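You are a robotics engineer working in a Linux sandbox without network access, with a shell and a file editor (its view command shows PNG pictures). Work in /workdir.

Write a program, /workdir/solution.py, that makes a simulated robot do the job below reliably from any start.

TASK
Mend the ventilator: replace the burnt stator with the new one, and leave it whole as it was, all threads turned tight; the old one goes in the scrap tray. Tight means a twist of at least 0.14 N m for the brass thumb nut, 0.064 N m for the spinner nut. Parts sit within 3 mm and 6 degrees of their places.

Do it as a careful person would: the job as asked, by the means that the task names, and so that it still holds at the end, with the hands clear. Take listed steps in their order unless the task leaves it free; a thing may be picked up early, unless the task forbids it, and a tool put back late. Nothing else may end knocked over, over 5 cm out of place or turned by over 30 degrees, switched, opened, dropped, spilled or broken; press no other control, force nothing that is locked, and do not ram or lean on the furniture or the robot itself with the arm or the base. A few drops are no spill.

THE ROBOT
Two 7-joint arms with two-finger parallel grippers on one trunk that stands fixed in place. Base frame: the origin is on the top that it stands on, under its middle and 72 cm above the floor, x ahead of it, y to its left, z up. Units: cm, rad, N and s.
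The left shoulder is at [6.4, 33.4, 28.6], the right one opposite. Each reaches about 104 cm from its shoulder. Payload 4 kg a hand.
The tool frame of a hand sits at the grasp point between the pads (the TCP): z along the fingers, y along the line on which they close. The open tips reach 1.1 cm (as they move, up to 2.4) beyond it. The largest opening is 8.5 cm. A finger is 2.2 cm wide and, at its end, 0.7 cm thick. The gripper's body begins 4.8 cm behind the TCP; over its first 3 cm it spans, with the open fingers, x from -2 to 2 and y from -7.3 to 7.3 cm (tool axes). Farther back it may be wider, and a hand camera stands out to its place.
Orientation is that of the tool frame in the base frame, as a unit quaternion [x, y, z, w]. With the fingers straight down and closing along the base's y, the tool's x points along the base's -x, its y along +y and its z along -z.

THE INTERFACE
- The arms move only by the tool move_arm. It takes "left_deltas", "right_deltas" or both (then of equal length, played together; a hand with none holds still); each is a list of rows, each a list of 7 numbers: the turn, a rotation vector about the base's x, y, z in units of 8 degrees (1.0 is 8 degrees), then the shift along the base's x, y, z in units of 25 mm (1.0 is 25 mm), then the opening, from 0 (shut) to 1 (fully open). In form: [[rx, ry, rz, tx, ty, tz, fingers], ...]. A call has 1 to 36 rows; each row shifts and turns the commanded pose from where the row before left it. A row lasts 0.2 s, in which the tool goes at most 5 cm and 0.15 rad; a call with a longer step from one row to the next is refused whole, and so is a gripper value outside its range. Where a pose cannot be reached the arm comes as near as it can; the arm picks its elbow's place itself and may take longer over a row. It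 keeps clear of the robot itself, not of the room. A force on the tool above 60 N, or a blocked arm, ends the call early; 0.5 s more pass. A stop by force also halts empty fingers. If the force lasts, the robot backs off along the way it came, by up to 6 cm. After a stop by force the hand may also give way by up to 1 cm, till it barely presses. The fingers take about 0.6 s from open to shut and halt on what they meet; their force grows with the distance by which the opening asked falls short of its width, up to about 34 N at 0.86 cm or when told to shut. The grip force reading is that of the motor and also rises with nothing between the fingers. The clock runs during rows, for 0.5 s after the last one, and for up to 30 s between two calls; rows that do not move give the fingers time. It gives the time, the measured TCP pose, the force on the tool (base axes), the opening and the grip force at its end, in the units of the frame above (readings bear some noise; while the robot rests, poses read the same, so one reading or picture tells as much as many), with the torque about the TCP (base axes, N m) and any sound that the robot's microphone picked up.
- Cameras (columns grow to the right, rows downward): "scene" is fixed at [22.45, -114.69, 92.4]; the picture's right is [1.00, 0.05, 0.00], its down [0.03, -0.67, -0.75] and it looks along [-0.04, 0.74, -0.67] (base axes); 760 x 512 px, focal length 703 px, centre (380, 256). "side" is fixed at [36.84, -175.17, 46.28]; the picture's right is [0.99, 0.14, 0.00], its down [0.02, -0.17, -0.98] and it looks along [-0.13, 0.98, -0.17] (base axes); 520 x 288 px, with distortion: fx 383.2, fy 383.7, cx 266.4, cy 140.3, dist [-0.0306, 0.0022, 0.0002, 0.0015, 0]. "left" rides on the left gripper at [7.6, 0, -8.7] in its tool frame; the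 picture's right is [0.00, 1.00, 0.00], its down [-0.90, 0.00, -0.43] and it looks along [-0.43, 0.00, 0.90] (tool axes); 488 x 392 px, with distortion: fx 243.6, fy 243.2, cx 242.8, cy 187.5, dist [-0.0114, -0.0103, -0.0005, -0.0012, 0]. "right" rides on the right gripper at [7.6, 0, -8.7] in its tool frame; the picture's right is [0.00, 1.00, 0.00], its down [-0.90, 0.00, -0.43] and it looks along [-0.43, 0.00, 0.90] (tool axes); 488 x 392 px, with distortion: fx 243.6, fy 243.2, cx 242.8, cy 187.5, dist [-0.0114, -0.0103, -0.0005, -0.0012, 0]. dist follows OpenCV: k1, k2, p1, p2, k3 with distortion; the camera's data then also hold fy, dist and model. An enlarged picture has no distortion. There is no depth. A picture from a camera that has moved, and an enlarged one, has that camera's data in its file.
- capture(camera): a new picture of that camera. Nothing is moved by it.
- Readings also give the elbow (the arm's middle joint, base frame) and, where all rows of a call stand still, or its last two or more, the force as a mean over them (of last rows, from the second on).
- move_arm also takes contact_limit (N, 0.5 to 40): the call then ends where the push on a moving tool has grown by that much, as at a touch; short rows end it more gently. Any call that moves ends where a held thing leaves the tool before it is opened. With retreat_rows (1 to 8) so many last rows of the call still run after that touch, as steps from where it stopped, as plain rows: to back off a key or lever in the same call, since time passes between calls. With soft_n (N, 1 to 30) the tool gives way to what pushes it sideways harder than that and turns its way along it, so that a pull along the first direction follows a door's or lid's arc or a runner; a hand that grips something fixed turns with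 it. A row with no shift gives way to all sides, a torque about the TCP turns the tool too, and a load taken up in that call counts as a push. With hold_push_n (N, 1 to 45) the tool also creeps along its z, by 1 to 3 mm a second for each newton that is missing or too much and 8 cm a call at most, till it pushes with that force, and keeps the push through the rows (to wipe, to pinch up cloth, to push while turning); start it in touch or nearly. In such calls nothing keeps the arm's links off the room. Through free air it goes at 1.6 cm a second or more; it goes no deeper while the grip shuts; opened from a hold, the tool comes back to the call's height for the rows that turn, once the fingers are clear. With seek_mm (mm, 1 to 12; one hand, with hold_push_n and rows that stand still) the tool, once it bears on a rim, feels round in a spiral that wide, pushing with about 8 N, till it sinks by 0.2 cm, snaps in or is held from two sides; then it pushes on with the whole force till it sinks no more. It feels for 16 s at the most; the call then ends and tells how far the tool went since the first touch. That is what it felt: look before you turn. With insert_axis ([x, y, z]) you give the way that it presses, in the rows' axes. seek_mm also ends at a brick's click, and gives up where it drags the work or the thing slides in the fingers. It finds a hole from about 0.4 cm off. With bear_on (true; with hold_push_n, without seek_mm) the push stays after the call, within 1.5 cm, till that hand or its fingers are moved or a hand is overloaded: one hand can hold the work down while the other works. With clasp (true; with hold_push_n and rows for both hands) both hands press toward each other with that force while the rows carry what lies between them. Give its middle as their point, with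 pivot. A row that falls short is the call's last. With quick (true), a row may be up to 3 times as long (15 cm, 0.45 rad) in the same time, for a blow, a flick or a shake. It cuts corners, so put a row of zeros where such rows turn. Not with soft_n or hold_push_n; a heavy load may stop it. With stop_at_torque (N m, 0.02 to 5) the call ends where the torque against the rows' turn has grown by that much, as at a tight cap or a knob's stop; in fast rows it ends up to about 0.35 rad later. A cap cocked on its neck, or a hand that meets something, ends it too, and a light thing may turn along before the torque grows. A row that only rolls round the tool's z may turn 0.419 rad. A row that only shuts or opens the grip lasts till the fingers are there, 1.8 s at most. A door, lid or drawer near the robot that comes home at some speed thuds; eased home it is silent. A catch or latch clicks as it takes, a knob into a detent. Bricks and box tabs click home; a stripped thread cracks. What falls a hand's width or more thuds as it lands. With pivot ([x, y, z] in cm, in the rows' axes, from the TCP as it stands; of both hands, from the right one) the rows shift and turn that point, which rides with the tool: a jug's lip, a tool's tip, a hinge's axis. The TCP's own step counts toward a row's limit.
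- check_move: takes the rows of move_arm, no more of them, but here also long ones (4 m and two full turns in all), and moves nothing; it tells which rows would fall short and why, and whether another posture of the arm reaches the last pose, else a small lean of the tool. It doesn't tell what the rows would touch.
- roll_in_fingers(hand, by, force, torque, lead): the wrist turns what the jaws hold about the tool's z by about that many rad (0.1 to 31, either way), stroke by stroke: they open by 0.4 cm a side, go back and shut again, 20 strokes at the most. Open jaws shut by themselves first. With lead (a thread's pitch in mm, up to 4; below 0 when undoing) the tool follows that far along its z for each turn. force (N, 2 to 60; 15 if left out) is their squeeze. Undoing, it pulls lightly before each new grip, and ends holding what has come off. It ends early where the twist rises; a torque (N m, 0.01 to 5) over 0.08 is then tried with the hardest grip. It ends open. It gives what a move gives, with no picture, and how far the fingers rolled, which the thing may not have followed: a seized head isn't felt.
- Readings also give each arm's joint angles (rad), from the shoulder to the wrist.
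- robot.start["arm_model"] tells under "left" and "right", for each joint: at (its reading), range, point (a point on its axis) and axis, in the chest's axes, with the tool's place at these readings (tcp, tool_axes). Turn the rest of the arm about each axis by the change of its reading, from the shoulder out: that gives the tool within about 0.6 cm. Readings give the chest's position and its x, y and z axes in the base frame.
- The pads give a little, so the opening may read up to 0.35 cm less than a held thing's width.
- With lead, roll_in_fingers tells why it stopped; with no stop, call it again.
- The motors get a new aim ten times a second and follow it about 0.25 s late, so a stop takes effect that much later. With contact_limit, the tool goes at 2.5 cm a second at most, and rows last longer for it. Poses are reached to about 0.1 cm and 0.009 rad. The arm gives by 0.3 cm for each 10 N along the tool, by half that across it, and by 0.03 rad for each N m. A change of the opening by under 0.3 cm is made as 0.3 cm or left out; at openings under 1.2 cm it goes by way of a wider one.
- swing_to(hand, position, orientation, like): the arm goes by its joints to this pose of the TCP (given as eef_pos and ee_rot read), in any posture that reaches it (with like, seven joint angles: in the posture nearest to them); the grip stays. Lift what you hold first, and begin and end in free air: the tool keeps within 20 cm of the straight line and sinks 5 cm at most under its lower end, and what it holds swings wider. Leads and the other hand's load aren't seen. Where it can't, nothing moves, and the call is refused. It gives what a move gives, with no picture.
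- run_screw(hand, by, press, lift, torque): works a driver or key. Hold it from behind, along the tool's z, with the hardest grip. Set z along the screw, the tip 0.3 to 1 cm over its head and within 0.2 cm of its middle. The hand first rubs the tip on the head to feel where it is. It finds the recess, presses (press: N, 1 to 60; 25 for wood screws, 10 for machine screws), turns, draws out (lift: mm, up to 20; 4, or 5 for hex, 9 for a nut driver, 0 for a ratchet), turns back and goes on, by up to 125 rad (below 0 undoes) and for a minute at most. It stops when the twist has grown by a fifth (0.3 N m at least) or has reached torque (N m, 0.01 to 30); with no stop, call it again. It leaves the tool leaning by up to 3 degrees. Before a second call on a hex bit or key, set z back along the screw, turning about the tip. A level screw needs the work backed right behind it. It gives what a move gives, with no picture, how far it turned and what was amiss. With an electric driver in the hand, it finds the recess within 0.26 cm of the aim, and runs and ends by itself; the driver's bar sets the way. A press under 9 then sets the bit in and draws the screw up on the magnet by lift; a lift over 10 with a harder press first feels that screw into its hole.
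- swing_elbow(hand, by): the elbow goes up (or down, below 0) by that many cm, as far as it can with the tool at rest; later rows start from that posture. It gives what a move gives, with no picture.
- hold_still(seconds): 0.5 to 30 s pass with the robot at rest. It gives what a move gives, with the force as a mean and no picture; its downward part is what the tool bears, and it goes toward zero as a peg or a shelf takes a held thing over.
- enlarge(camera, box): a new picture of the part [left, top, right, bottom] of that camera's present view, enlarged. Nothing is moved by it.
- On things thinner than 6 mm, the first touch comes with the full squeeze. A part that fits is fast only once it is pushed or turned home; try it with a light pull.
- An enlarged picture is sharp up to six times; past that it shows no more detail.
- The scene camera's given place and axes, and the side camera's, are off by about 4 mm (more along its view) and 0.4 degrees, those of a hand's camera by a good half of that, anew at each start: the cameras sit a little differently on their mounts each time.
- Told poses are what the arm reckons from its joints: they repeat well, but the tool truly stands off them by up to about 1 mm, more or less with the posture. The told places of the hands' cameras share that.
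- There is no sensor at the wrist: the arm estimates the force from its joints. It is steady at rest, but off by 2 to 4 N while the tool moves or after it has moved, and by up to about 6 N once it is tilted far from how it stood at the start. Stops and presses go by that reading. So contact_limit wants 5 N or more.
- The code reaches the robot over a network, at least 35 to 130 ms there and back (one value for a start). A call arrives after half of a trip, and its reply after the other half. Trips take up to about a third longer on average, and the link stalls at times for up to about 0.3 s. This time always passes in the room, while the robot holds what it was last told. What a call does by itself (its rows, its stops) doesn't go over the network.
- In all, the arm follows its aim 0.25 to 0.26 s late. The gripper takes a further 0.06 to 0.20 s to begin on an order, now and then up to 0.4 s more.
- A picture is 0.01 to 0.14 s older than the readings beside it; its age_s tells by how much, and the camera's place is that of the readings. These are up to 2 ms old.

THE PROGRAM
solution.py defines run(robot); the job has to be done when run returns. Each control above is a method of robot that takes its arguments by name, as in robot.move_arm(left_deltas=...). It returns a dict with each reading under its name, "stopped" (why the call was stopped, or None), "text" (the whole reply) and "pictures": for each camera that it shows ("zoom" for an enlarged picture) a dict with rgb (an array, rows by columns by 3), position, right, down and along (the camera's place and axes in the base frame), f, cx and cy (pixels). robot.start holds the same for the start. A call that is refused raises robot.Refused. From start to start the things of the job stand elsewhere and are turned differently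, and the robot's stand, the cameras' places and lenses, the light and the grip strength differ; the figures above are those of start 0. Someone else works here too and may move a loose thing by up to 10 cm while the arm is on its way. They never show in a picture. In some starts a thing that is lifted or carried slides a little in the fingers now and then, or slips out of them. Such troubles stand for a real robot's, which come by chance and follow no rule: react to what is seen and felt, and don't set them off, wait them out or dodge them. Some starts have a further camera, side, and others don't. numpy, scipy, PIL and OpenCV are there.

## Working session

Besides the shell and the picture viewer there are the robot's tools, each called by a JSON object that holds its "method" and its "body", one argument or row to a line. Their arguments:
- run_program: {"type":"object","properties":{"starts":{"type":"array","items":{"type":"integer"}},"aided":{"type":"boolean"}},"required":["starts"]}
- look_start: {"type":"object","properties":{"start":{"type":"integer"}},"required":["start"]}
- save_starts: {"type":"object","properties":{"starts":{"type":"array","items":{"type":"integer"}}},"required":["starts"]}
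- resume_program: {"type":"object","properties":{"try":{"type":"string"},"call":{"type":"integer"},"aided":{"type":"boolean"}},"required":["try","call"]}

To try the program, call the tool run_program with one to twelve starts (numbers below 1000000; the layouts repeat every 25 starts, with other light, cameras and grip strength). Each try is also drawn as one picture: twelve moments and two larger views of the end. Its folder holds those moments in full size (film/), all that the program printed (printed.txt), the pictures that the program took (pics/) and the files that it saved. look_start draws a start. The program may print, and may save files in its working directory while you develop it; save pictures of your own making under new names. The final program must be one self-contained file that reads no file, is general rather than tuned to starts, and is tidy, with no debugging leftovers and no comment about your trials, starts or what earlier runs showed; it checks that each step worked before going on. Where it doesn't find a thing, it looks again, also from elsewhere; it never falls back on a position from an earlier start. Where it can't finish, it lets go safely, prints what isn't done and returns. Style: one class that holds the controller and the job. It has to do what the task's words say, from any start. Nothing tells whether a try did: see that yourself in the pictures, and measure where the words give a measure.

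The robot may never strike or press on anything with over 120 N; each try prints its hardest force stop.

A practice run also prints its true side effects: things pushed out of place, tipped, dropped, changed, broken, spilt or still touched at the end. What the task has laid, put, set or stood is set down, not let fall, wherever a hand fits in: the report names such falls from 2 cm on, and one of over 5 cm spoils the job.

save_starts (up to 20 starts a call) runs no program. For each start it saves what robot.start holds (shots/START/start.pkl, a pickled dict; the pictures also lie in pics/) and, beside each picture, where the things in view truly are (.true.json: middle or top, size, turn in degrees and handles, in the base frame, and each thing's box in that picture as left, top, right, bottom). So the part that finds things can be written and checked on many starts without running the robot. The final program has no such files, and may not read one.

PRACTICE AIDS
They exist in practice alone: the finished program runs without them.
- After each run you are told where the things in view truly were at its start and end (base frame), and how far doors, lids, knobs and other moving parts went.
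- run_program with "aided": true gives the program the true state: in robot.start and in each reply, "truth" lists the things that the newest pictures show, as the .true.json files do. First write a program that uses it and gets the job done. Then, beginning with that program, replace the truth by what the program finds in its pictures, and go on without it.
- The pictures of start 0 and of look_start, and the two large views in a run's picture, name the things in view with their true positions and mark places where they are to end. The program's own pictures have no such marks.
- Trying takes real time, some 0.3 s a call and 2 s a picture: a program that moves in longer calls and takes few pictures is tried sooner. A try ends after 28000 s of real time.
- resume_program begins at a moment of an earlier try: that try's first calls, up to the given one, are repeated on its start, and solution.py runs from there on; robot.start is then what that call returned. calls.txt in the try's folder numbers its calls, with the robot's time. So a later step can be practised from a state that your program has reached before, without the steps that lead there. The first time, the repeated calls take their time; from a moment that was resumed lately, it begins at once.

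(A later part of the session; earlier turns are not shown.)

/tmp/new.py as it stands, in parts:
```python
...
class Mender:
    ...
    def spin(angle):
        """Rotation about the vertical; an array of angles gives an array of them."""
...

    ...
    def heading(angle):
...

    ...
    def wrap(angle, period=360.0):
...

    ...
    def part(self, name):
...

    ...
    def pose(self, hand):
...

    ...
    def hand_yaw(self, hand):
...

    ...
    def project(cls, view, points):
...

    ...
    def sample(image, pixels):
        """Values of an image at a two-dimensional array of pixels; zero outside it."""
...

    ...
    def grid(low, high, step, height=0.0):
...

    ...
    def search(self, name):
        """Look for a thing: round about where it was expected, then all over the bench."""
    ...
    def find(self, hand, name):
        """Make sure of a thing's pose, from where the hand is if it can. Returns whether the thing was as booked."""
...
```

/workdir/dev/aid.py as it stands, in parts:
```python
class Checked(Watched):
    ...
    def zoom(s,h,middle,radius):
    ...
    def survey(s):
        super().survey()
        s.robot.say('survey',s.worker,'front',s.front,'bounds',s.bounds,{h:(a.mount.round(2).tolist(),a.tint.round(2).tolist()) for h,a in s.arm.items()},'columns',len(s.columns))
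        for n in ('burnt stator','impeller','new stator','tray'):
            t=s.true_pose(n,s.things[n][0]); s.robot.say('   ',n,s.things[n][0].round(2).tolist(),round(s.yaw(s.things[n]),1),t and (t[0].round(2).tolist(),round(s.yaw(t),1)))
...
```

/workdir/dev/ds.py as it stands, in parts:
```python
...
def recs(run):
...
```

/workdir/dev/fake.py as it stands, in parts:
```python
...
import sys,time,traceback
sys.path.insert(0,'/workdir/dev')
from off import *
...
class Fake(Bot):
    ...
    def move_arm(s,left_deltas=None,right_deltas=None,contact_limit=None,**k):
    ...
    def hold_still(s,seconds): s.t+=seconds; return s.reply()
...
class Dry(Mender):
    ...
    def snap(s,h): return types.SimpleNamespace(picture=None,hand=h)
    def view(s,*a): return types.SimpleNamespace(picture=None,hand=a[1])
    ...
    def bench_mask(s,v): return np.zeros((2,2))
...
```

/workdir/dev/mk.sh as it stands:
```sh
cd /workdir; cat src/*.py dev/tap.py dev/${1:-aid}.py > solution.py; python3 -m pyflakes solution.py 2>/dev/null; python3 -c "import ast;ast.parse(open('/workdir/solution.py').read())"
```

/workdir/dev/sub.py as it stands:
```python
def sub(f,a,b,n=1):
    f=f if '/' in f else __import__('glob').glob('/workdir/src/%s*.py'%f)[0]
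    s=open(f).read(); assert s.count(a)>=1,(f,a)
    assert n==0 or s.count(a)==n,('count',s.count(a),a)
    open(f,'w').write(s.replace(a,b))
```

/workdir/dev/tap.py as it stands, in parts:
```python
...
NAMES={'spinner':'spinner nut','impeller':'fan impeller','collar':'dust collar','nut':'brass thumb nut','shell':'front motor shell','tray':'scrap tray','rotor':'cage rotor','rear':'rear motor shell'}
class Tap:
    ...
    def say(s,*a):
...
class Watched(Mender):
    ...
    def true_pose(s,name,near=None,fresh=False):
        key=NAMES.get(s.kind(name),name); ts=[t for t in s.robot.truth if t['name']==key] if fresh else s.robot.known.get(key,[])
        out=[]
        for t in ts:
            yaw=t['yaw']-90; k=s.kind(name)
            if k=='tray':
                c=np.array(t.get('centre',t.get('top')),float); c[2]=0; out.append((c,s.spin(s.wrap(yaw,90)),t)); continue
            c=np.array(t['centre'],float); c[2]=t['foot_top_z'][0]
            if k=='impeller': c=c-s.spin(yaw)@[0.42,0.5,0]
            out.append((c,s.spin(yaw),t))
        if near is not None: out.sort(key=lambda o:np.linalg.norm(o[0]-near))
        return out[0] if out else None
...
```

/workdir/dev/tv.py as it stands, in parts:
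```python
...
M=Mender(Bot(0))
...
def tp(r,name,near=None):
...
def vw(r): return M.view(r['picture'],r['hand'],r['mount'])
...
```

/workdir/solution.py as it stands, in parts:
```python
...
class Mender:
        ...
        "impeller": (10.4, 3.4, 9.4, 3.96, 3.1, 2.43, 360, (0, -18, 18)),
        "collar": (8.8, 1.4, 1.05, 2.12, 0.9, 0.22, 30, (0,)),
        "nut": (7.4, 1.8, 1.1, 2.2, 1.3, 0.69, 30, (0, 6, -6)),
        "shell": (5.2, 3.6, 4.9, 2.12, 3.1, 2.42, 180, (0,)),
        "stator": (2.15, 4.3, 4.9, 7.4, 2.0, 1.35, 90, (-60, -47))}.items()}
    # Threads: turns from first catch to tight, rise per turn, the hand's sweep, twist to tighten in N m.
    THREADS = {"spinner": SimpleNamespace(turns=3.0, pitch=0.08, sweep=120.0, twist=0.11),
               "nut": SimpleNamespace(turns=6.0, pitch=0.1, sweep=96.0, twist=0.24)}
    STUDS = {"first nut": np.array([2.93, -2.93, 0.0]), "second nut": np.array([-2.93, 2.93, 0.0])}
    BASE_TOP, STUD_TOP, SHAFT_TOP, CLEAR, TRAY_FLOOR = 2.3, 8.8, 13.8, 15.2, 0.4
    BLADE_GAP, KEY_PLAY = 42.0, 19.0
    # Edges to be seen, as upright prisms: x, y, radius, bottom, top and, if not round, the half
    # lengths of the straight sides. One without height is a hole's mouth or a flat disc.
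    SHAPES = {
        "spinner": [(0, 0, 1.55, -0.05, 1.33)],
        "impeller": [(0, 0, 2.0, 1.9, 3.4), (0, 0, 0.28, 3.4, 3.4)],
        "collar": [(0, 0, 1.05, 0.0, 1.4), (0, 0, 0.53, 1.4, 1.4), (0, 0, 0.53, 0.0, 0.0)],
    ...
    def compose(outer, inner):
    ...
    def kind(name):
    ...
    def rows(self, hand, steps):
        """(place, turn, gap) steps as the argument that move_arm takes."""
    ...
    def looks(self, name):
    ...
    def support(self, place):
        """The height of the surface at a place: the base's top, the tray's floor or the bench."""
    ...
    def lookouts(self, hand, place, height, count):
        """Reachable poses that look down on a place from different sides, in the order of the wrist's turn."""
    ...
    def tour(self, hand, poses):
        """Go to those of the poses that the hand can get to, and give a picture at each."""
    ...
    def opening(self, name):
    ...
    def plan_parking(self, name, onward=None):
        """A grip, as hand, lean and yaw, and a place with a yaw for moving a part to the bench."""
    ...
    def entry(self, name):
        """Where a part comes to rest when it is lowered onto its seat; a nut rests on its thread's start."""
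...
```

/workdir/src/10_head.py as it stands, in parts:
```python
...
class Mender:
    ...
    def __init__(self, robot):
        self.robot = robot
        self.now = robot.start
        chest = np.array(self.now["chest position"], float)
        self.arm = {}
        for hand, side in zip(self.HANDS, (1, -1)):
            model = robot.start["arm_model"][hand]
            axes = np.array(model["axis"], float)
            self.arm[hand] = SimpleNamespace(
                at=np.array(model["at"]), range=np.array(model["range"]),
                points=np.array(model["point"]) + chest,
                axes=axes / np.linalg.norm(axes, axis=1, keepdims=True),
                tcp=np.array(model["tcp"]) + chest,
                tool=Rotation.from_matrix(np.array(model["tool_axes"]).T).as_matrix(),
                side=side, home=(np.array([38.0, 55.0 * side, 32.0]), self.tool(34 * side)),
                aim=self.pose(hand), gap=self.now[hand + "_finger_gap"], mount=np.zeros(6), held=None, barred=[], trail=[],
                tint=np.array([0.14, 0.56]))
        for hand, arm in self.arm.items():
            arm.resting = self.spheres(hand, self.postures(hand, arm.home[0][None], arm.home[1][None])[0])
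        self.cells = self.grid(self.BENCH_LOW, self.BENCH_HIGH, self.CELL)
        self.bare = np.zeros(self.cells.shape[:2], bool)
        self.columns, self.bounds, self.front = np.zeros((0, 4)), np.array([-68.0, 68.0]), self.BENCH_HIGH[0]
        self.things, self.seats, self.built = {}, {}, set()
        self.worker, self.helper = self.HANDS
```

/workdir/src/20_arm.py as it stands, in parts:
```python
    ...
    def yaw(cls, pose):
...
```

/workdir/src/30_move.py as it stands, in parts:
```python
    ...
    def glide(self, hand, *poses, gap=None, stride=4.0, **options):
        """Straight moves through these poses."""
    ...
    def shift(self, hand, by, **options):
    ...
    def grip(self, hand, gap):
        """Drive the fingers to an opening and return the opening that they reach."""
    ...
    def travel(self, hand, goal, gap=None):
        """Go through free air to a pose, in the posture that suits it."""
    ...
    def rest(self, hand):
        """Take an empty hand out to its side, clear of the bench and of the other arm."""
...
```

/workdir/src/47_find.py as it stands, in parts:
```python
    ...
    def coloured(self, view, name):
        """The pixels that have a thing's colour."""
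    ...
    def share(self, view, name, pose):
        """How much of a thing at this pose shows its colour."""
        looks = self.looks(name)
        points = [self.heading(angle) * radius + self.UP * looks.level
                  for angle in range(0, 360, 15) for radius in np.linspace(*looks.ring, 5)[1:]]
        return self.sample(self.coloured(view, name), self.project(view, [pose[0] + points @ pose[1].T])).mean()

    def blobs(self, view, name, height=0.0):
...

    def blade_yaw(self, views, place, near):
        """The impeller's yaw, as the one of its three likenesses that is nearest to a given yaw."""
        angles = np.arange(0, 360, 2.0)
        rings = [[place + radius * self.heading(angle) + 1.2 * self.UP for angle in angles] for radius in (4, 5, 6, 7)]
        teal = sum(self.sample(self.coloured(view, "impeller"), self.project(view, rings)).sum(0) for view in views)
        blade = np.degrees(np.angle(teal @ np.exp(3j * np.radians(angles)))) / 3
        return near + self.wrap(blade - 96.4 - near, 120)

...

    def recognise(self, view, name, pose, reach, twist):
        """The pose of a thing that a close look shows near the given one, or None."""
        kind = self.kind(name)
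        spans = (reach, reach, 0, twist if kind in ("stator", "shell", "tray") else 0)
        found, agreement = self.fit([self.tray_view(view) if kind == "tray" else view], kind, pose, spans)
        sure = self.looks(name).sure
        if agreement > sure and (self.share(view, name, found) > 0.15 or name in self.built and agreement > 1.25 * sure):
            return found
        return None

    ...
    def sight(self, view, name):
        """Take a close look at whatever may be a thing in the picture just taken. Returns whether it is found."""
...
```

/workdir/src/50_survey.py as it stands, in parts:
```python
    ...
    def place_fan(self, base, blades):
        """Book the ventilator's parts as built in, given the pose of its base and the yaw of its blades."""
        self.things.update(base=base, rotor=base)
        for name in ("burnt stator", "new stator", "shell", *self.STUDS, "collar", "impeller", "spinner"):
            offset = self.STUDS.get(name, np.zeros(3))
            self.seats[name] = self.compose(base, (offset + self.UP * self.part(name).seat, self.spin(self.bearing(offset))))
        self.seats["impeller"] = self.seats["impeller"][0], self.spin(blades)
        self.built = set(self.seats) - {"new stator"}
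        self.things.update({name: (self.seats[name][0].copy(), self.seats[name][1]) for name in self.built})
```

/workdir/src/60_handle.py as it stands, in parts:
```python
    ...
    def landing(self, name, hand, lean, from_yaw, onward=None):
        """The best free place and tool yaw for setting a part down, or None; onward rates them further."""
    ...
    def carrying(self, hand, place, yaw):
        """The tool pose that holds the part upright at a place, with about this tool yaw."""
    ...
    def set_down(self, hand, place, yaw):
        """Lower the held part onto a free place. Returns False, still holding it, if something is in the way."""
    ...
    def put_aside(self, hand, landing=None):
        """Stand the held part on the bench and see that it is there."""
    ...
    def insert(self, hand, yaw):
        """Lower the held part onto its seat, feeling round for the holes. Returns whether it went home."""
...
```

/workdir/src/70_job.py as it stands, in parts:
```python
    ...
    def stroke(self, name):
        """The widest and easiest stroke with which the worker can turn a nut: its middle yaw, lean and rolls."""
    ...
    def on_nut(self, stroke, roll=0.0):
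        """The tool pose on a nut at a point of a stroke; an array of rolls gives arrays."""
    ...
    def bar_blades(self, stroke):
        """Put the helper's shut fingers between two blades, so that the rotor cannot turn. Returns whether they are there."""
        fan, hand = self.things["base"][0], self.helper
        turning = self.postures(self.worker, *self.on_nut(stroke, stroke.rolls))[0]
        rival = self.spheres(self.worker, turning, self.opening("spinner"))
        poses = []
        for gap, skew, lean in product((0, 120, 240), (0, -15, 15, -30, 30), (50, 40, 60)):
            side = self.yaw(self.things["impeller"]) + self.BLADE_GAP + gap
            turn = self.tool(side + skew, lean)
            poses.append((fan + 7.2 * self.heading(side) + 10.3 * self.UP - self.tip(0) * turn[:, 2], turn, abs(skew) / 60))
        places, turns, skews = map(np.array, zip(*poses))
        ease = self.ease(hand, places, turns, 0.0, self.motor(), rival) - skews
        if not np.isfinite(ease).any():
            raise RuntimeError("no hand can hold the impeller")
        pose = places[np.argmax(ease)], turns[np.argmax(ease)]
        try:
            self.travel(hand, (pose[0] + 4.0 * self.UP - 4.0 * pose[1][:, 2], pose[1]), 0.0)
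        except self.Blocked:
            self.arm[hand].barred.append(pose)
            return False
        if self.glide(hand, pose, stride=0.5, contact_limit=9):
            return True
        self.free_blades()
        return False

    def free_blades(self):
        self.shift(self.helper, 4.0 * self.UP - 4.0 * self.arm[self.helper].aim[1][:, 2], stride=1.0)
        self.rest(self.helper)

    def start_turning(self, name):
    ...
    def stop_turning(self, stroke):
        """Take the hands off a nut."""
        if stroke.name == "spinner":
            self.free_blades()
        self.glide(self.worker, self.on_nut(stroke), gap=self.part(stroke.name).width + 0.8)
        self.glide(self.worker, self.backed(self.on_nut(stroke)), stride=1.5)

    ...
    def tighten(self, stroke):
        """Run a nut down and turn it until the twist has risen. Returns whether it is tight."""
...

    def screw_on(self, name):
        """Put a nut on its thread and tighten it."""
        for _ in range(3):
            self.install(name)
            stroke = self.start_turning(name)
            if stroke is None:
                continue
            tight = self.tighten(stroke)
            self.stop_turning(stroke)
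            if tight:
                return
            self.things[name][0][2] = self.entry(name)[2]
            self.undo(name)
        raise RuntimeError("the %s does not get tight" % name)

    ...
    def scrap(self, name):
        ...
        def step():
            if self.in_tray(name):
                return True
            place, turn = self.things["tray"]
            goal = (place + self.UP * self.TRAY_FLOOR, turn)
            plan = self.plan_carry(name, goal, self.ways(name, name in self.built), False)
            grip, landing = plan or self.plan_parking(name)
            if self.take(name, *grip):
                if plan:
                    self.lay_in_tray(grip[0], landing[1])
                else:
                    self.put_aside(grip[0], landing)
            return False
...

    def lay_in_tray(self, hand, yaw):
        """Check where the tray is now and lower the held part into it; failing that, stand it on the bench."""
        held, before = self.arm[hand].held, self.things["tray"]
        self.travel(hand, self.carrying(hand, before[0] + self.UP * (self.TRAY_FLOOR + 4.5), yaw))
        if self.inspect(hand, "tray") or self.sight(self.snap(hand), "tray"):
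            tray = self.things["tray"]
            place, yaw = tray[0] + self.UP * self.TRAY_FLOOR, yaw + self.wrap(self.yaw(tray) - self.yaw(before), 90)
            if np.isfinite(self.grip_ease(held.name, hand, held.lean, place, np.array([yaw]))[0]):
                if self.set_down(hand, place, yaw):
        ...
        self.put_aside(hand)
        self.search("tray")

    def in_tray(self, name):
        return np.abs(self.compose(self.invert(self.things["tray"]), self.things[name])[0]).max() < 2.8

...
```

View /workdir/pics/m.png

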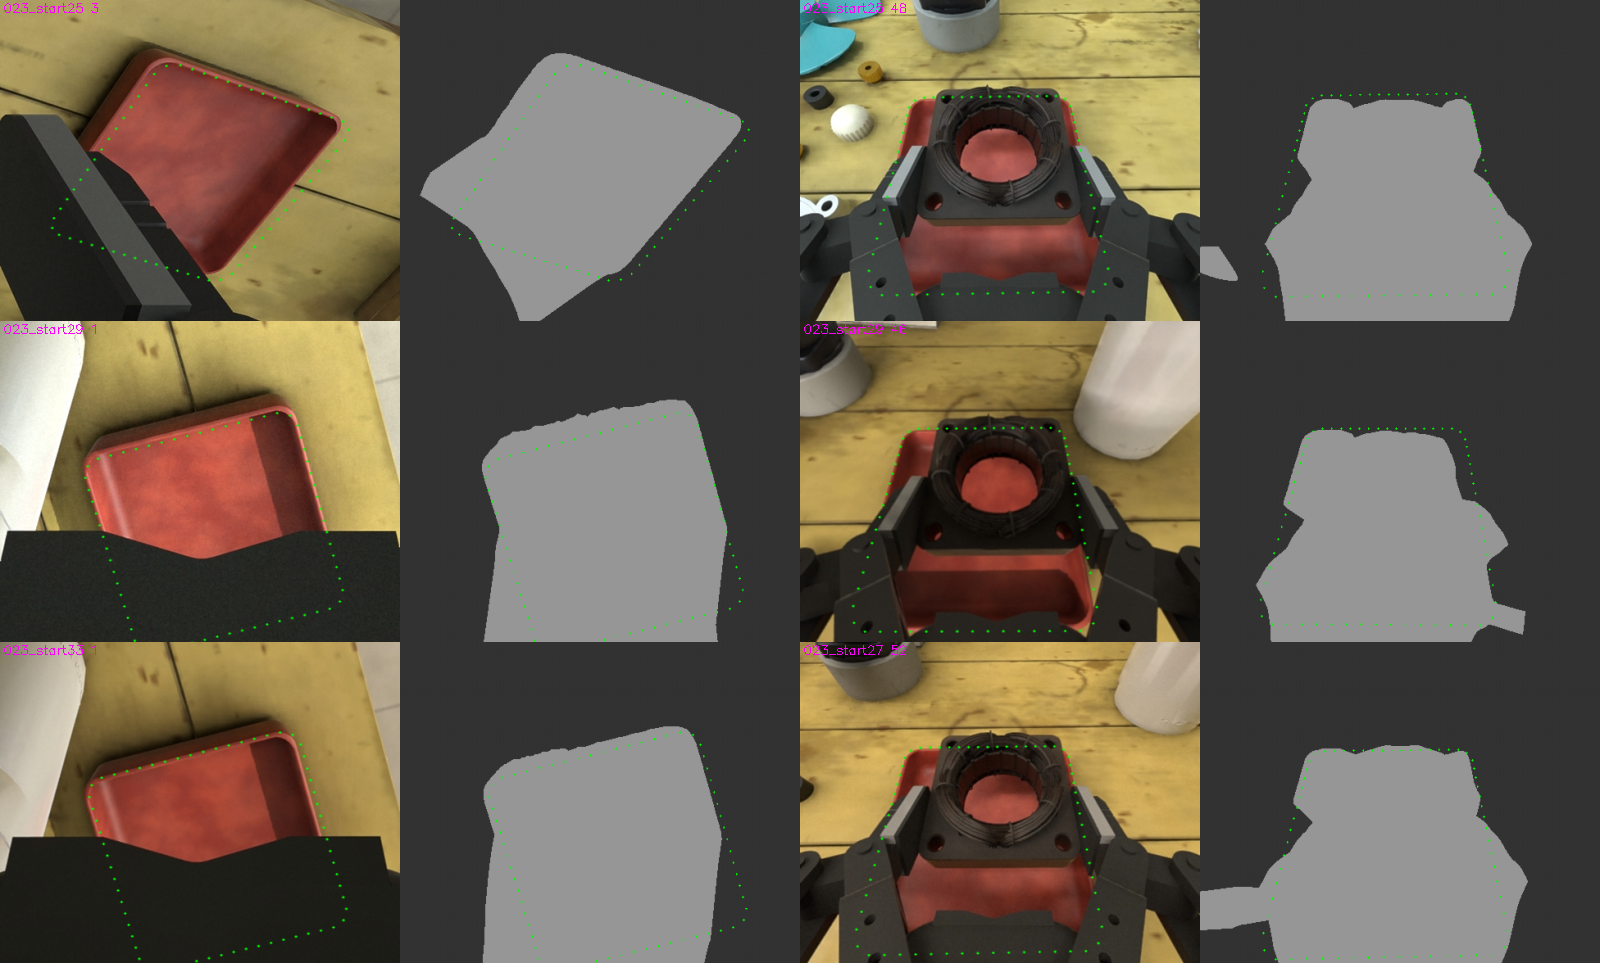

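```bash
cd /workdir/dev; cp -r ../src src_bak2; cat > /tmp/p.py <<'E'
import sys; sys.path.insert(0,'/workdir/dev')
from sub import sub
# glint
sub('47','''        """How much of a thing at this pose shows its colour."""''','''        """How much of a thing at this pose shows its colour, or a glint."""''')
sub('47','''        return self.sample(self.coloured(view, name), self.project(view, [pose[0] + points @ pose[1].T])).mean()
''','''        shown = np.maximum(self.coloured(view, name), view.rgb[..., :2].min(2) > 245)
        return self.sample(shown, self.project(view, [pose[0] + points @ pose[1].T])).mean()
''')
# blades
sub('47','''    def blade_yaw(self, views, place, near):
        """The impeller's yaw, as the one of its three likenesses that is nearest to a given yaw."""
        angles = np.arange(0, 360, 2.0)
''','''    def blade_yaw(self, views, place, near, sector=(0, 360)):
        """The impeller's yaw, as the one of its three likenesses that is nearest to a given yaw."""
        angles = np.arange(*sector, 2.0)
''')
sub('47','''    def recognise(self''','''    def tray_as_booked(self, view):
        """Whether the picture has the tray's colour, and no bench, inside its booked rim, and none of that colour round it."""
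        place, turn = self.things["tray"]
        points = self.grid((-10.5, -10.5), (11, 11), 0.5, 2.5)
        pixels, out = self.project(view, place + points @ turn.T), np.abs(points[..., :2]).max(2)
        red, bench = self.sample(self.coloured(view, "tray"), pixels), self.sample(self.bench_mask(view), pixels)
        return red[out < 6.2].mean() > 0.08 and bench[out < 6.2].mean() < 0.015 and red[out > 8.2].mean() < 0.015

    def recognise(self''')
sub('70','''            place, turn = self.things["tray"]
            goal =''','''            self.search("tray")
            place, turn = self.things["tray"]
            goal =''')
s=open('/workdir/src/70_job.py').read()
a=s.index('    def lay_in_tray'); b=s.index('    def in_tray')
s=s[:a]+'''    def lay_in_tray(self, hand, place, yaw):
        """Lower the held part into the tray; if that has been moved, stand the part on the bench."""
        name = self.arm[hand].held.name
        self.travel(hand, self.carrying(hand, place + 4.5 * self.UP, yaw))
        if self.tray_as_booked(self.snap(hand)) and self.set_down(hand, place, yaw):
            self.find(hand, name)
        else:
            self.sight(self.snap(hand), "tray")
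            self.put_aside(hand)

'''+s[b:]
open('/workdir/src/70_job.py','w').write(s)
sub('70','self.lay_in_tray(grip[0], landing[1])','self.lay_in_tray(grip[0], *landing)')
sub('70','''        self.shift(self.helper, 4.0 * self.UP - 4.0 * self.arm[self.helper].aim[1][:, 2], stride=1.0)
        self.rest(self.helper)
''','''        """Take the helper's fingers out from between the blades, if they are there."""
        arm = self.arm[self.helper]
        if arm.gap == 0.0:
            self.shift(self.helper, 4.0 * self.UP - 4.0 * arm.aim[1][:, 2], stride=1.0)
            self.rest(self.helper)
''')
sub('70','''        if stroke.name == "spinner":
            self.free_blades()
        self.glide(self.worker, self.on_nut(stroke), gap''','''        self.free_blades()
        self.glide(self.worker, self.on_nut(stroke), gap''')
sub('70','''    def screw_on(self''','''    def centre_impeller(self, stroke):
        """Tightening leaves the shaft at one end of its play in the hub: turn it to the middle, and both to where they stood."""
        hand, width, roll = self.worker, self.part("spinner").width, stroke.rolls[0]

        def blades():
            sector = self.hand_yaw(hand) + np.array([-60.0, 60.0])
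            return self.blade_yaw([self.snap(hand)], self.seats["impeller"][0], self.blades_at_first, sector)

        def turn(by):
            end = np.clip(roll + by, stroke.rolls[0], min(stroke.rolls[0] + 56.0, stroke.rolls[-1]))
            self.glide(hand, self.on_nut(stroke, end))
            return end

        self.glide(hand, self.on_nut(stroke, roll), gap=width + 0.7)
        self.grip(hand, width - 0.6)
        centred = blades() - roll - self.KEY_PLAY
        for _ in range(5):
            missing = self.wrap(blades() - roll - centred, 120)
            if missing < 1.5:
                break
            roll = turn(missing)
        roll = turn(-10.0)
        self.free_blades()
        self.glide(hand, self.on_nut(stroke, max(roll + self.blades_at_first - blades(), stroke.rolls[0] - 12.0)))
        self.grip(hand, width + 0.7)

    def screw_on(self''')
sub('70','''            tight = self.tighten(stroke)
''','''            tight = self.tighten(stroke)
            if tight and name == "spinner":
                self.centre_impeller(stroke)
''')
sub('50','''        self.seats["impeller"] = self.seats["impeller"][0], self.spin(blades)
''','''        self.seats["impeller"], self.blades_at_first = (self.seats["impeller"][0], self.spin(blades)), blades
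''')
sub('10','''        self.things, self.seats, self.built = {}, {}, set()
''','''        self.things, self.seats, self.built, self.blades_at_first = {}, {}, set(), 0.0
''')
E
python3 /tmp/p.py; cat > t14.py <<'E'
from tv import *
for run in sorted(glob.glob('/workdir/runs/02[23]_*')):
    run=run.split('/')[-1]
    for r in recs(run):
        if r['name']=='tray' and r['held']:
            v=vw(r); M.arm[r['hand']].tint=r['tint']; t=tp(r,'tray'); t=(t[0]*[1,1,0],t[1]); out=[]
            for d in (0,0.5,1.5,2.5,5):
                ok=0
                for a in range(0,360,45):
                    M.things['tray']=(t[0]+d*M.heading(a),t[1]); ok+=M.tray_as_booked(v)
                out.append(int(ok))
            print(run,r['i'],out)
E
python3 t14.py
```

```text
022_start26 46 [8, 8, 6, 0, 0]
022_start34 46 [8, 8, 5, 1, 0]
022_start42 48 [8, 8, 6, 2, 0]
023_start25 48 [8, 8, 6, 1, 0]
023_start27 52 [8, 8, 6, 0, 0]
023_start29 46 [8, 8, 4, 1, 0]
023_start31 46 [8, 8, 7, 0, 0]
023_start32 52 [8, 8, 6, 2, 0]
023_start33 47 [8, 8, 7, 0, 0]
023_start44 46 [8, 8, 7, 1, 0]
```

```bash
cd /workdir/dev; cat > /tmp/p.py <<'E'
import sys; sys.path.insert(0,'/workdir/dev')
from sub import sub
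sub('70','''        if self.tray_as_booked(self.snap(hand)) and self.set_down(hand, place, yaw):
            self.find(hand, name)
        else:
            self.sight(self.snap(hand), "tray")
            self.put_aside(hand)
''','''        view = self.snap(hand)
        there = self.tray_as_booked(view) or self.sight(view, "tray") and np.linalg.norm(self.things["tray"][0] - place) < 1.0
        if there and self.set_down(hand, place, yaw):
            self.find(hand, name)
        else:
            self.put_aside(hand)
''')
E
python3 /tmp/p.py
sed -i '/^def run(robot): practise(Checked,robot)$/d' aid.py; sed -i 's/^cd \/workdir; cat src.*solution.py; python3 -m/cd \/workdir; (cat src\/*.py dev\/tap.py dev\/aid.py; for f in "$@"; do cat dev\/$f.py; done; echo; echo "def run(robot): practise(JOB,robot)") > solution.py; python3 -m/' mk.sh; echo "JOB=Checked" >> aid.py; cat mk.sh
cat > slip.py <<'E'

class Slippery(Checked):
    "lets parts go at a random moment of a carry, to practise the recovery"
    due=None; chance=1.0; most=2; span=(1.0,6.0)
    def __init__(s,r):
        super().__init__(r); s.rng=np.random.default_rng(int(r.start['pictures']['scene']['rgb'].sum())); s.count={}; s.phase=0
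    def take(s,name,*a):
        s.due='arm' if s.count.get((name,s.phase),0)<s.most and s.rng.random()<s.chance else None
        return super().take(name,*a)
    def install(s,name): s.phase=1; return super().install(name)
    def play(s,h,steps,**o):
        held=s.arm[h].held
        if not held or s.due is None or o: return super().play(h,steps,**o)
        if s.due=='arm': s.due=s.robot.t+s.rng.uniform(*s.span)
        k=max(0,int((s.due-s.robot.t)/0.2))
        if k>=len(steps) or k>32: return super().play(h,steps,**o)
        s.due=None; key=(held.name,s.phase); s.count[key]=s.count.get(key,0)+1; gap=steps[0][2]; w=s.part(held.name).width
        steps=steps[:k]+[(p,t,w+1.0) for p,t,g in (steps[k:]+[steps[-1]]*2)[:3]]
        at=s.compose(steps[k][:2],held.pose)[0]
        s.robot.say('FORCED',held.name,'at',at.round(1).tolist(),'speed %.0f'%(np.linalg.norm(steps[k+1][0]-steps[k][0])*5))
        s.now=s.robot.move_arm(**s.rows(h,steps)); s.arm[h].aim=steps[-1][:2]
        super().play(h,[(*s.arm[h].aim,gap)]); s.robot.say('   caught again'); return False
E
cat > drops.py <<'E'

class Gone(Exception): pass
class Drops(Slippery):
    gone=()
    def recover(s,name):
        was=s.things[name][0].copy()
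        for h,a in s.arm.items():
            if a.aim[0][2]<26: s.grip(h,s.opening(name)); s.shift(h,5*s.UP,stride=1.5); hand=h
        s.robot.hold_still(seconds=1.5); s.robot.capture(camera='scene')
        others=[s.things[n][0] for n in s.things if n!=name and s.kind(n)==s.kind(name)=='nut']
        def truth():
            ts=s.robot.known.get(NAMES.get(s.kind(name),name),[])
            return max(ts,key=lambda t:min([np.linalg.norm(np.array(t['centre'])-o) for o in others]+[99]))
        s.things[name][0][2]=0; hand=s.worker if s.lookouts(s.worker,was,22.0,3) else s.helper
        for v in s.tour(hand,s.lookouts(hand,was,22.0,3)):
            s.records[-1].update(fn='wide',name=name); c=np.array(truth()['centre']); s.ctx=('fallen',name,(c,np.eye(3))); s.zoom(hand,c,s.looks(name).field+0.5)
        t=truth(); c=np.array(t['centre'],float); s.robot.say('FELL',name,'from',was.round(1).tolist(),{k:t[k] for k in('centre','yaw','tilt','foot_top_z')},'rec',len(s.records)-1)
        turn=s.spin(t['yaw']-90); c[2]=t['foot_top_z'][0]
        if name=='impeller': c-=turn@[0.42,0.5,0]
        s.things[name]=(c,turn)
        if np.linalg.norm(c-s.entry(name))<0.7 and t['tilt']<8: s.built.add(name)
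        elif t['tilt']>8 or abs(c[2]-s.support(c))>0.3: s.gone+=(name,); raise Gone(name)
    def attempts(s,name,step):
        if name not in s.gone:
            with suppress(Gone): super().attempts(name,step)
    def screw_on(s,name): s.install(name)
    def install(s,name):
        if name not in s.gone: super().install(name)
        if name in s.gone and name in('new stator','shell','collar','impeller'):
            rest=['new stator','shell','second nut','first nut','collar','impeller','spinner']
            for n in rest[rest.index(name)+1:]:
                def step():
                    if s.count.get((n,1),0)>=2: return True
                    grip,_=s.plan_parking(n)
                    if s.take(n,*grip):
                        s.travel(grip[0],s.carrying(grip[0],s.seats['spinner'][0]+s.UP*1.4,s.hand_yaw(grip[0]))); s.due=None; s.put_aside(grip[0])
                s.attempts(n,step)
            raise Gone('end')
JOB=Drops
E
sh mk.sh slip drops; tail -3 ../solution.py
```

```text
cd /workdir; (cat src/*.py dev/tap.py dev/aid.py; for f in "$@"; do cat dev/$f.py; done; echo; echo "def run(robot): practise(JOB,robot)") > solution.py; python3 -m pyflakes solution.py 2>/dev/null; python3 -c "import ast;ast.parse(open('/workdir/solution.py').read())"
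JOB=Drops

def run(robot): practise(JOB,robot)
```

{"method": "run_program", "body": {
  "starts": [35,36,37,49],
  "aided": true
}}

```text
start 35: the program ran to its end; ended at 925 s after 499 calls; force stops 0; side effects: fan nut0 on the floor; fan nut1 is still touched; picture: runs/024_start35/film.png
truly, at the start (base frame, cm): rear motor shell middle [19.2, -15.0, 5.0], turned 90.0 degrees; new stator middle [10.3, -43.9, 2.2], turned 155.0 degrees; cage rotor middle [19.2, -15.0, 7.6], turned 90.0 degrees; front motor shell middle [19.2, -15.0, 7.0], turned 90.0 degrees; fan impeller middle [19.6, -14.5, 12.1], turned 90.0 degrees; dust collar middle [19.2, -15.0, 9.5], turned 90.0 degrees; brass thumb nut middle [22.1, -17.9, 8.3], turned 90.0 degrees; brass thumb nut middle [16.3, -12.1, 8.3], turned 90.0 degrees; spinner nut middle [19.2, -15.0, 15.0], turned 90.0 degrees; burnt stator middle [19.2, -15.0, 4.3], turned 90.0 degrees; scrap tray top [20.7, 14.0, 0.4], turned -90.0 degrees
truly, at the end (base frame, cm): rear motor shell middle [19.2, -15.0, 5.0], turned 90.0 degrees; new stator middle [10.3, -43.9, 2.2], turned 155.0 degrees; cage rotor middle [19.2, -15.0, 7.6], turned 128.0 degrees; front motor shell middle [19.2, -15.1, 7.0], turned 90.0 degrees; fan impeller middle [29.2, -3.8, 2.2], turned 111.0 degrees; dust collar middle [23.8, -28.4, 0.7], turned 119.0 degrees; brass thumb nut middle [14.6, -121.8, -70.9], turned -98.0 degrees; brass thumb nut middle [16.2, -12.1, 8.9], turned -86.0 degrees; spinner nut middle [13.9, -26.4, 1.2], turned -90.0 degrees; burnt stator middle [19.1, -15.1, 4.3], turned 90.0 degrees; scrap tray top [20.7, 14.0, 0.4], turned -90.0 degrees; scrap tray middle [20.7, 14.0, 1.3], turned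 90.0 degrees; leaflet middle [-19.3, -26.5, 13.3], turned 84.0 degrees
t 0 280.0
[360 567s]    inspect collar True 0.62 [19.22, -15.0, 8.8] err [0.02, 0.0, 0.0]  tilt 0 built rec 56
[364 574s] FORCED collar at [19.2, -14.7, 12.6] speed 2
[395 620s] FELL collar from [19.0, -15.0, 13.7] {'centre': [19.2, -15.0, 9.5], 'yaw': 117.0, 'tilt': 0, 'foot_top_z': [8.8, 10.2]} rec 62
[395 620s] take collar left 0 297.0
[401 631s]    inspect collar True 0.6 [19.17, -15.0, 8.8] err [-0.03, -0.0, 0.0]  tilt 0 built rec 63
[407 642s] set_down left [24.0, -28.0, 0.0] 297.0
[413 647s]    held collar True 0.48 moved [0.01, -0.0, 0.0] tilt 0.3 err [0.01, 0.04, -0.07]  tilt 1 rec 64
[419 655s]    inspect collar True 0.77 [23.86, -28.45, 0.0] err [0.06, -0.05, 0.0]  tilt 0  rec 65
[425 662s]    inspect first nut True 0.59 [22.13, -17.98, 7.4] err [0.03, -0.08, 0.0]  tilt 0 built rec 66
[428 666s] wind ('first nut', -45, 0, 96) 6.3 0.6
[436 761s] comes_off ('first nut', -45, 0, 96)
[443 772s] take first nut left 0 -44.88
[448 775s]    inspect first nut True 0.57 [22.11, -18.05, 8.0] err [0.01, -0.05, 0.0]  tilt 0 built rec 67
[453 783s] FORCED first nut at [21.9, -17.9, 12.1] speed 6
[456 787s]    ! move_arm ['heard: thud, thud']
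[482 824s] FELL first nut from [21.8, -18.3, 15.2] {'centre': [14.6, -121.8, -70.9], 'yaw': -98.0, 'tilt': 90, 'foot_top_z': [-72.4, -69.4]} rec 73
[488 834s]    inspect second nut True 0.48 [16.23, -12.15, 7.4] err [0.03, -0.05, 0.0]  tilt 0 built rec 74
[491 839s] wind ('second nut', -45, 0, 96) 6.3 0.6
[499 925s]    ! move_arm ['stopped in row 7 (left hand): the held thing left the tool; the commanded pose is now the measured one']
[499 925s] FAILED RuntimeError('the hand was stopped while turning the second nut')
Traceback (most recent call last):
  File "solution.py", line 1641, in practise
    try: getattr(m,job)(); tap.say('DONE')
         ~~~~~~~~~~~~~~^^
  File "solution.py", line 1675, in mend
    super().mend(); s.robot.capture(camera='scene'); s.robot.say([brief(t) for t in s.robot.truth])
    ~~~~~~~~~~~~^^
  File "solution.py", line 1542, in mend
    self.undo(name)
    ~~~~~~~~~^^^^^^
  File "solution.py", line 1386, in undo
    self.wind(stroke, turns, 0.6)
    ~~~~~~~~~^^^^^^^^^^^^^^^^^^^^
  File "solution.py", line 1634, in wrapper
    s.robot.say(_n,*map(fmt,a)); r=_f(s,*a,**k)
                                   ~~^^^^^^^^^^
  File "solution.py", line 1370, in wind
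    raise RuntimeError("the hand was stopped while turning the %s" % name)
RuntimeError: the hand was stopped while turning the second nut

start 36: the program ran to its end; ended at 1954 s after 1280 calls; force stops 0; side effects: none; picture: runs/024_start36/film.png
truly, at the start (base frame, cm): rear motor shell middle [19.2, -15.0, 5.0], turned 90.0 degrees; new stator middle [19.1, -34.1, 2.2], turned -87.0 degrees; cage rotor middle [19.2, -15.0, 7.6], turned 90.0 degrees; front motor shell middle [19.2, -15.0, 7.0], turned 90.0 degrees; fan impeller middle [19.6, -14.5, 12.1], turned 90.0 degrees; dust collar middle [19.2, -15.0, 9.5], turned 90.0 degrees; brass thumb nut middle [22.1, -17.9, 8.3], turned 90.0 degrees; brass thumb nut middle [16.3, -12.1, 8.3], turned 90.0 degrees; spinner nut middle [19.2, -15.0, 15.0], turned 90.0 degrees; burnt stator middle [19.2, -15.0, 4.3], turned 90.0 degrees; scrap tray top [20.7, 14.0, 0.4], turned -90.0 degrees; scrap tray middle [20.7, 14.0, 1.3], turned 90.0 degrees
truly, at the end (base frame, cm): 
 1914s] FELL first nut from [11.8, -15.2, 10.8] {'centre': [9.0, -13.2, 0.9], 'yaw': 154.0, 'tilt': 0, 'foot_top_z': [0.0, 1.8]} rec 186
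[1243 1917s]    seat first nut 0.29 None -44.9 []
[1243 1917s] take first nut left 0 184.0
[1247 1921s]    inspect first nut False 0.15 [9.0, -13.2, 0.0] no truth  rec 188
[1251 1924s]    try first nut True 0.38 [11.02, -21.88, 0.0] no truth  rec 190
[1251 1924s]     take -> False
[1256 1931s]    seat first nut 0.24 None -44.9 []
[1256 1931s] take first nut left 0 364.0
[1262 1938s]    inspect first nut False 0.35 [11.02, -21.88, 0.0] no truth  rec 192
[1266 1941s]    try first nut False 0.35 [11.51, -22.24, 0.0] no truth  rec 194
[1266 1941s] search first nut
[1278 1953s]    try first nut False 0.22 [24.54, -18.84, 2.3] no truth  rec 196
[1280 1954s]    try first nut True 0.46 [11.31, -22.05, 0.0] no truth  rec 197
[1280 1954s]     take -> False
[1280 1954s] FAILED RuntimeError('no hand can move the first nut to a free place')
Traceback (most recent call last):
  File "solution.py", line 1641, in practise
    try: getattr(m,job)(); tap.say('DONE')
         ~~~~~~~~~~~~~~^^
  File "solution.py", line 1675, in mend
    super().mend(); s.robot.capture(camera='scene'); s.robot.say([brief(t) for t in s.robot.truth])
    ~~~~~~~~~~~~^^
  File "solution.py", line 1548, in mend
    self.screw_on(name)
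    ~~~~~~~~~~~~~^^^^^^
  File "solution.py", line 1724, in screw_on
    def screw_on(s,name): s.install(name)
                          ~~~~~~~~~^^^^^^
  File "solution.py", line 1726, in install
    if name not in s.gone: super().install(name)
                           ~~~~~~~~~~~~~~~^^^^^^
  File "solution.py", line 1686, in install
    def install(s,name): s.phase=1; return super().install(name)
                                           ~~~~~~~~~~~~~~~^^^^^^
  File "solution.py", line 1531, in install
    self.attempts(name, step)
    ~~~~~~~~~~~~~^^^^^^^^^^^^
  File "solution.py", line 1723, in attempts
    with suppress(Gone): super().attempts(name,step)
                         ~~~~~~~~~~~~~~~~^^^^^^^^^^^
  File "solution.py", line 1455, in attempts
    if step():
       ~~~~^^
  File "solution.py", line 1515, in step
    grip, landing = self.plan_parking(name, self.onward(name))
                    ~~~~~~~~~~~~~~~~~^^^^^^^^^^^^^^^^^^^^^^^^^
  File "solution.py", line 1123, in plan_parking
    raise RuntimeError("no hand can move the %s to a free place" % name)
RuntimeError: no hand can move the first nut to a free place

start 37: the program ran to its end; ended at 2804 s after 1894 calls; force stops 0; side effects: fan stator on the floor; fan spinner on the floor; picture: runs/024_start37/film.png
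truly, at the start (base frame, cm): rear motor shell middle [19.2, -25.0, 5.0], turned 90.0 degrees; new stator middle [21.3, -54.1, 2.2], turned -16.0 degrees; front motor shell middle [19.2, -25.0, 7.0], turned 90.0 degrees; fan impeller middle [19.6, -24.5, 12.1], turned 90.0 degrees; dust collar middle [19.2, -25.0, 9.5], turned 90.0 degrees; brass thumb nut middle [22.1, -27.9, 8.3], turned 90.0 degrees; brass thumb nut middle [16.3, -22.1, 8.3], turned 90.0 degrees; spinner nut middle [19.2, -25.0, 15.0], turned 90.0 degrees; burnt stator middle [19.2, -25.0, 4.3], turned 90.0 degrees; scrap tray top [20.7, 4.0, 0.4], turned -90.0 degrees
truly, at the end (base frame, cm): 
5 N', 'stops so far: 2']
[1887 2800s]    ! hold_still ['hardest press of base, trunk or arm so far: 65 N', 'stops so far: 2']
[1888 2800s]    try collar False 0.09 [-30.0, -48.03, 0.0] no truth  rec 344
[1889 2801s]    ! hold_still ['hardest press of base, trunk or arm so far: 65 N', 'stops so far: 2']
[1890 2801s]    try collar False 0.15 [-30.0, -66.16, 0.0] no truth  rec 345
[1891 2803s]    ! hold_still ['hardest press of base, trunk or arm so far: 65 N', 'stops so far: 2']
[1892 2803s]    try collar False 0.11 [-25.47, -48.59, 0.0] no truth  rec 346
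[1893 2804s]    ! hold_still ['hardest press of base, trunk or arm so far: 65 N', 'stops so far: 2']
[1894 2804s]    try collar False 0.12 [-6.48, -51.85, 0.0] no truth  rec 347
[1894 2804s] FAILED RuntimeError('the collar is nowhere to be seen')
Traceback (most recent call last):
  File "solution.py", line 1641, in practise
    try: getattr(m,job)(); tap.say('DONE')
         ~~~~~~~~~~~~~~^^
  File "solution.py", line 1675, in mend
    super().mend(); s.robot.capture(camera='scene'); s.robot.say([brief(t) for t in s.robot.truth])
    ~~~~~~~~~~~~^^
  File "solution.py", line 1545, in mend
    self.install("new stator")
    ~~~~~~~~~~~~^^^^^^^^^^^^^^
  File "solution.py", line 1735, in install
    s.attempts(n,step)
    ~~~~~~~~~~^^^^^^^^
  File "solution.py", line 1723, in attempts
    with suppress(Gone): super().attempts(name,step)
                         ~~~~~~~~~~~~~~~~^^^^^^^^^^^
  File "solution.py", line 1455, in attempts
    if step():
       ~~~~^^
  File "solution.py", line 1733, in step
    if s.take(n,*grip):
       ~~~~~~^^^^^^^^^
  File "solution.py", line 1685, in take
    return super().take(name,*a)
           ~~~~~~~~~~~~^^^^^^^^^
  File "solution.py", line 1634, in wrapper
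    s.robot.say(_n,*map(fmt,a)); r=_f(s,*a,**k)
                                   ~~^^^^^^^^^^
  File "solution.py", line 1173, in take
    if not self.reach_for(name, hand, lean, yaw):
           ~~~~~~~~~~~~~~^^^^^^^^^^^^^^^^^^^^^^^
  File "solution.py", line 1155, in reach_for
    if not self.find(hand, name):
           ~~~~~~~~~^^^^^^^^^^^^
  File "solution.py", line 1019, in find
    self.search(name)
    ~~~~~~~~~~~^^^^^^
  File "solution.py", line 1634, in wrapper
    s.robot.say(_n,*map(fmt,a)); r=_f(s,*a,**k)
                                   ~~^^^^^^^^^^
  File "solution.py", line 1012, in search
    raise RuntimeError("the %s is nowhere to be seen" % name)
RuntimeError: the collar is nowhere to be seen

start 49: the program ran to its end; ended at 583 s after 436 calls; force stops 0; side effects: fan impeller on the floor; picture: runs/024_start49/film.png
truly, at the start (base frame, cm): rear motor shell middle [19.2, 25.0, 5.0], turned 90.0 degrees; new stator middle [4.3, 10.7, 2.2], turned 82.0 degrees; front motor shell middle [19.2, 25.0, 7.0], turned 90.0 degrees; fan impeller middle [19.6, 25.5, 12.1], turned 90.0 degrees; dust collar middle [19.2, 25.0, 9.5], turned 90.0 degrees; brass thumb nut middle [22.2, 22.0, 8.3], turned 90.0 degrees; brass thumb nut middle [16.3, 27.9, 8.3], turned 90.0 degrees; spinner nut middle [19.2, 25.0, 15.0], turned 90.0 degrees; burnt stator middle [19.2, 25.0, 4.3], turned 90.0 degrees; scrap tray top [20.7, 54.0, 0.4], turned -90.0 degrees; scrap tray middle [20.7, 54.0, 1.3], turned 90.0 degrees
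truly, at the end (base frame, cm): rear motor shell middle [19.2, 24.9, 5.0], turned 90.0 degrees; new stator middle [4.3, 10.7, 2.2], turned 82.0 degrees; cage rotor middle [19.3, 24.9, 7.6], turned 126.0 degrees; front motor shell middle [19.2, 24.9, 7.0], turned 90.0 degrees; fan impeller middle [67.1, 14.9, -70.3], turned -68.0 degrees; dust collar middle [19.8, 22.6, 8.1], turned 64.0 degrees; brass thumb nut middle [22.2, 22.0, 8.3], turned 90.0 degrees; brass thumb nut middle [16.3, 27.9, 8.3], turned 90.0 degrees; spinner nut middle [8.3, 21.6, 1.4], turned 56.0 degrees; burnt stator middle [19.2, 24.9, 4.3], turned 90.0 degrees; scrap tray top [20.7, 54.0, 0.4], turned -90.0 degrees; scrap tray middle [20.7, 54.0, 1.3], turned 90.0 degrees; leaflet middle [-19.4, 35.5, 13.3], turned 102.0 degrees
L spinner from [4.4, 14.6, 14.9] {'centre': [8.3, 21.6, 1.4], 'yaw': 56.0, 'tilt': 132, 'foot_top_z': [-0.9, 3.6]} rec 37
[263 381s] take impeller right 0 22.2
[272 394s]    inspect impeller True 0.63 [19.27, 25.02, 10.4] err [0.07, 0.04, 0.0] 0.0 tilt 0 built rec 39
[279 401s] FORCED impeller at [19.3, 24.9, 13.7] speed 0
[311 441s] FELL impeller from [19.2, 25.0, 14.1] {'centre': [19.2, 25.6, 12.1], 'yaw': 125.0, 'tilt': 0, 'foot_top_z': [10.3, 13.9]} rec 45
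[311 441s] take impeller right 0 365.0
[322 455s]    inspect impeller True 0.67 [19.22, 24.98, 10.3] err [0.08, 0.03, 0.0] -0.2 tilt 0 built rec 47
[330 465s] set_down right [24.0, 6.5, 0.0] 365.0
[332 466s] FORCED impeller at [20.3, 23.3, 14.9] speed 10
[362 503s] FELL impeller from [22.0, 19.8, 15.4] {'centre': [20.1, 22.6, 11.3], 'yaw': 142.0, 'tilt': 67, 'foot_top_z': [0.7, 21.9]} rec 53
[362 503s] take collar right 0 59.8
[368 512s]    inspect collar True 0.45 [19.22, 24.93, 8.8] err [0.02, -0.07, 0.0]  tilt 0 built rec 54
[372 515s]     take -> False
[372 515s] take collar right 0 59.8
[378 518s]    inspect collar True 0.44 [19.24, 24.98, 8.8] err [0.04, -0.02, 0.0]  tilt 0 built rec 55
[382 522s]     take -> False
[382 522s] take collar right 0 59.8
[388 525s]    inspect collar True 0.45 [19.27, 24.98, 8.8] err [0.07, -0.02, 0.0]  tilt 0 built rec 56
[392 530s]     take -> False
[392 530s] take collar right 0 59.8
[398 533s]    inspect collar True 0.59 [19.27, 24.92, 8.8] err [0.07, 0.02, 0.0]  tilt 0 built rec 57
[404 543s] set_down right [16.5, 8.0, 0.0] 59.8
[406 544s] FORCED collar at [19.8, 21.7, 15.0] speed 8
[436 583s] FELL collar from [19.8, 18.5, 14.8] {'centre': [19.8, 22.6, 8.1], 'yaw': 64.0, 'tilt': 0, 'foot_top_z': [7.4, 8.8]} rec 63
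[436 583s] FAILED RuntimeError('no hand can turn the first nut')
Traceback (most recent call last):
  File "solution.py", line 1641, in practise
    try: getattr(m,job)(); tap.say('DONE')
         ~~~~~~~~~~~~~~^^
  File "solution.py", line 1675, in mend
    super().mend(); s.robot.capture(camera='scene'); s.robot.say([brief(t) for t in s.robot.truth])
    ~~~~~~~~~~~~^^
  File "solution.py", line 1542, in mend
    self.undo(name)
    ~~~~~~~~~^^^^^^
  File "solution.py", line 1384, in undo
    stroke = self.start_turning(name)
  File "solution.py", line 1341, in start_turning
    stroke = self.stroke(name)
  File "solution.py", line 1299, in stroke
    raise RuntimeError("no hand can turn the %s" % name)
RuntimeError: no hand can turn the first nut
```

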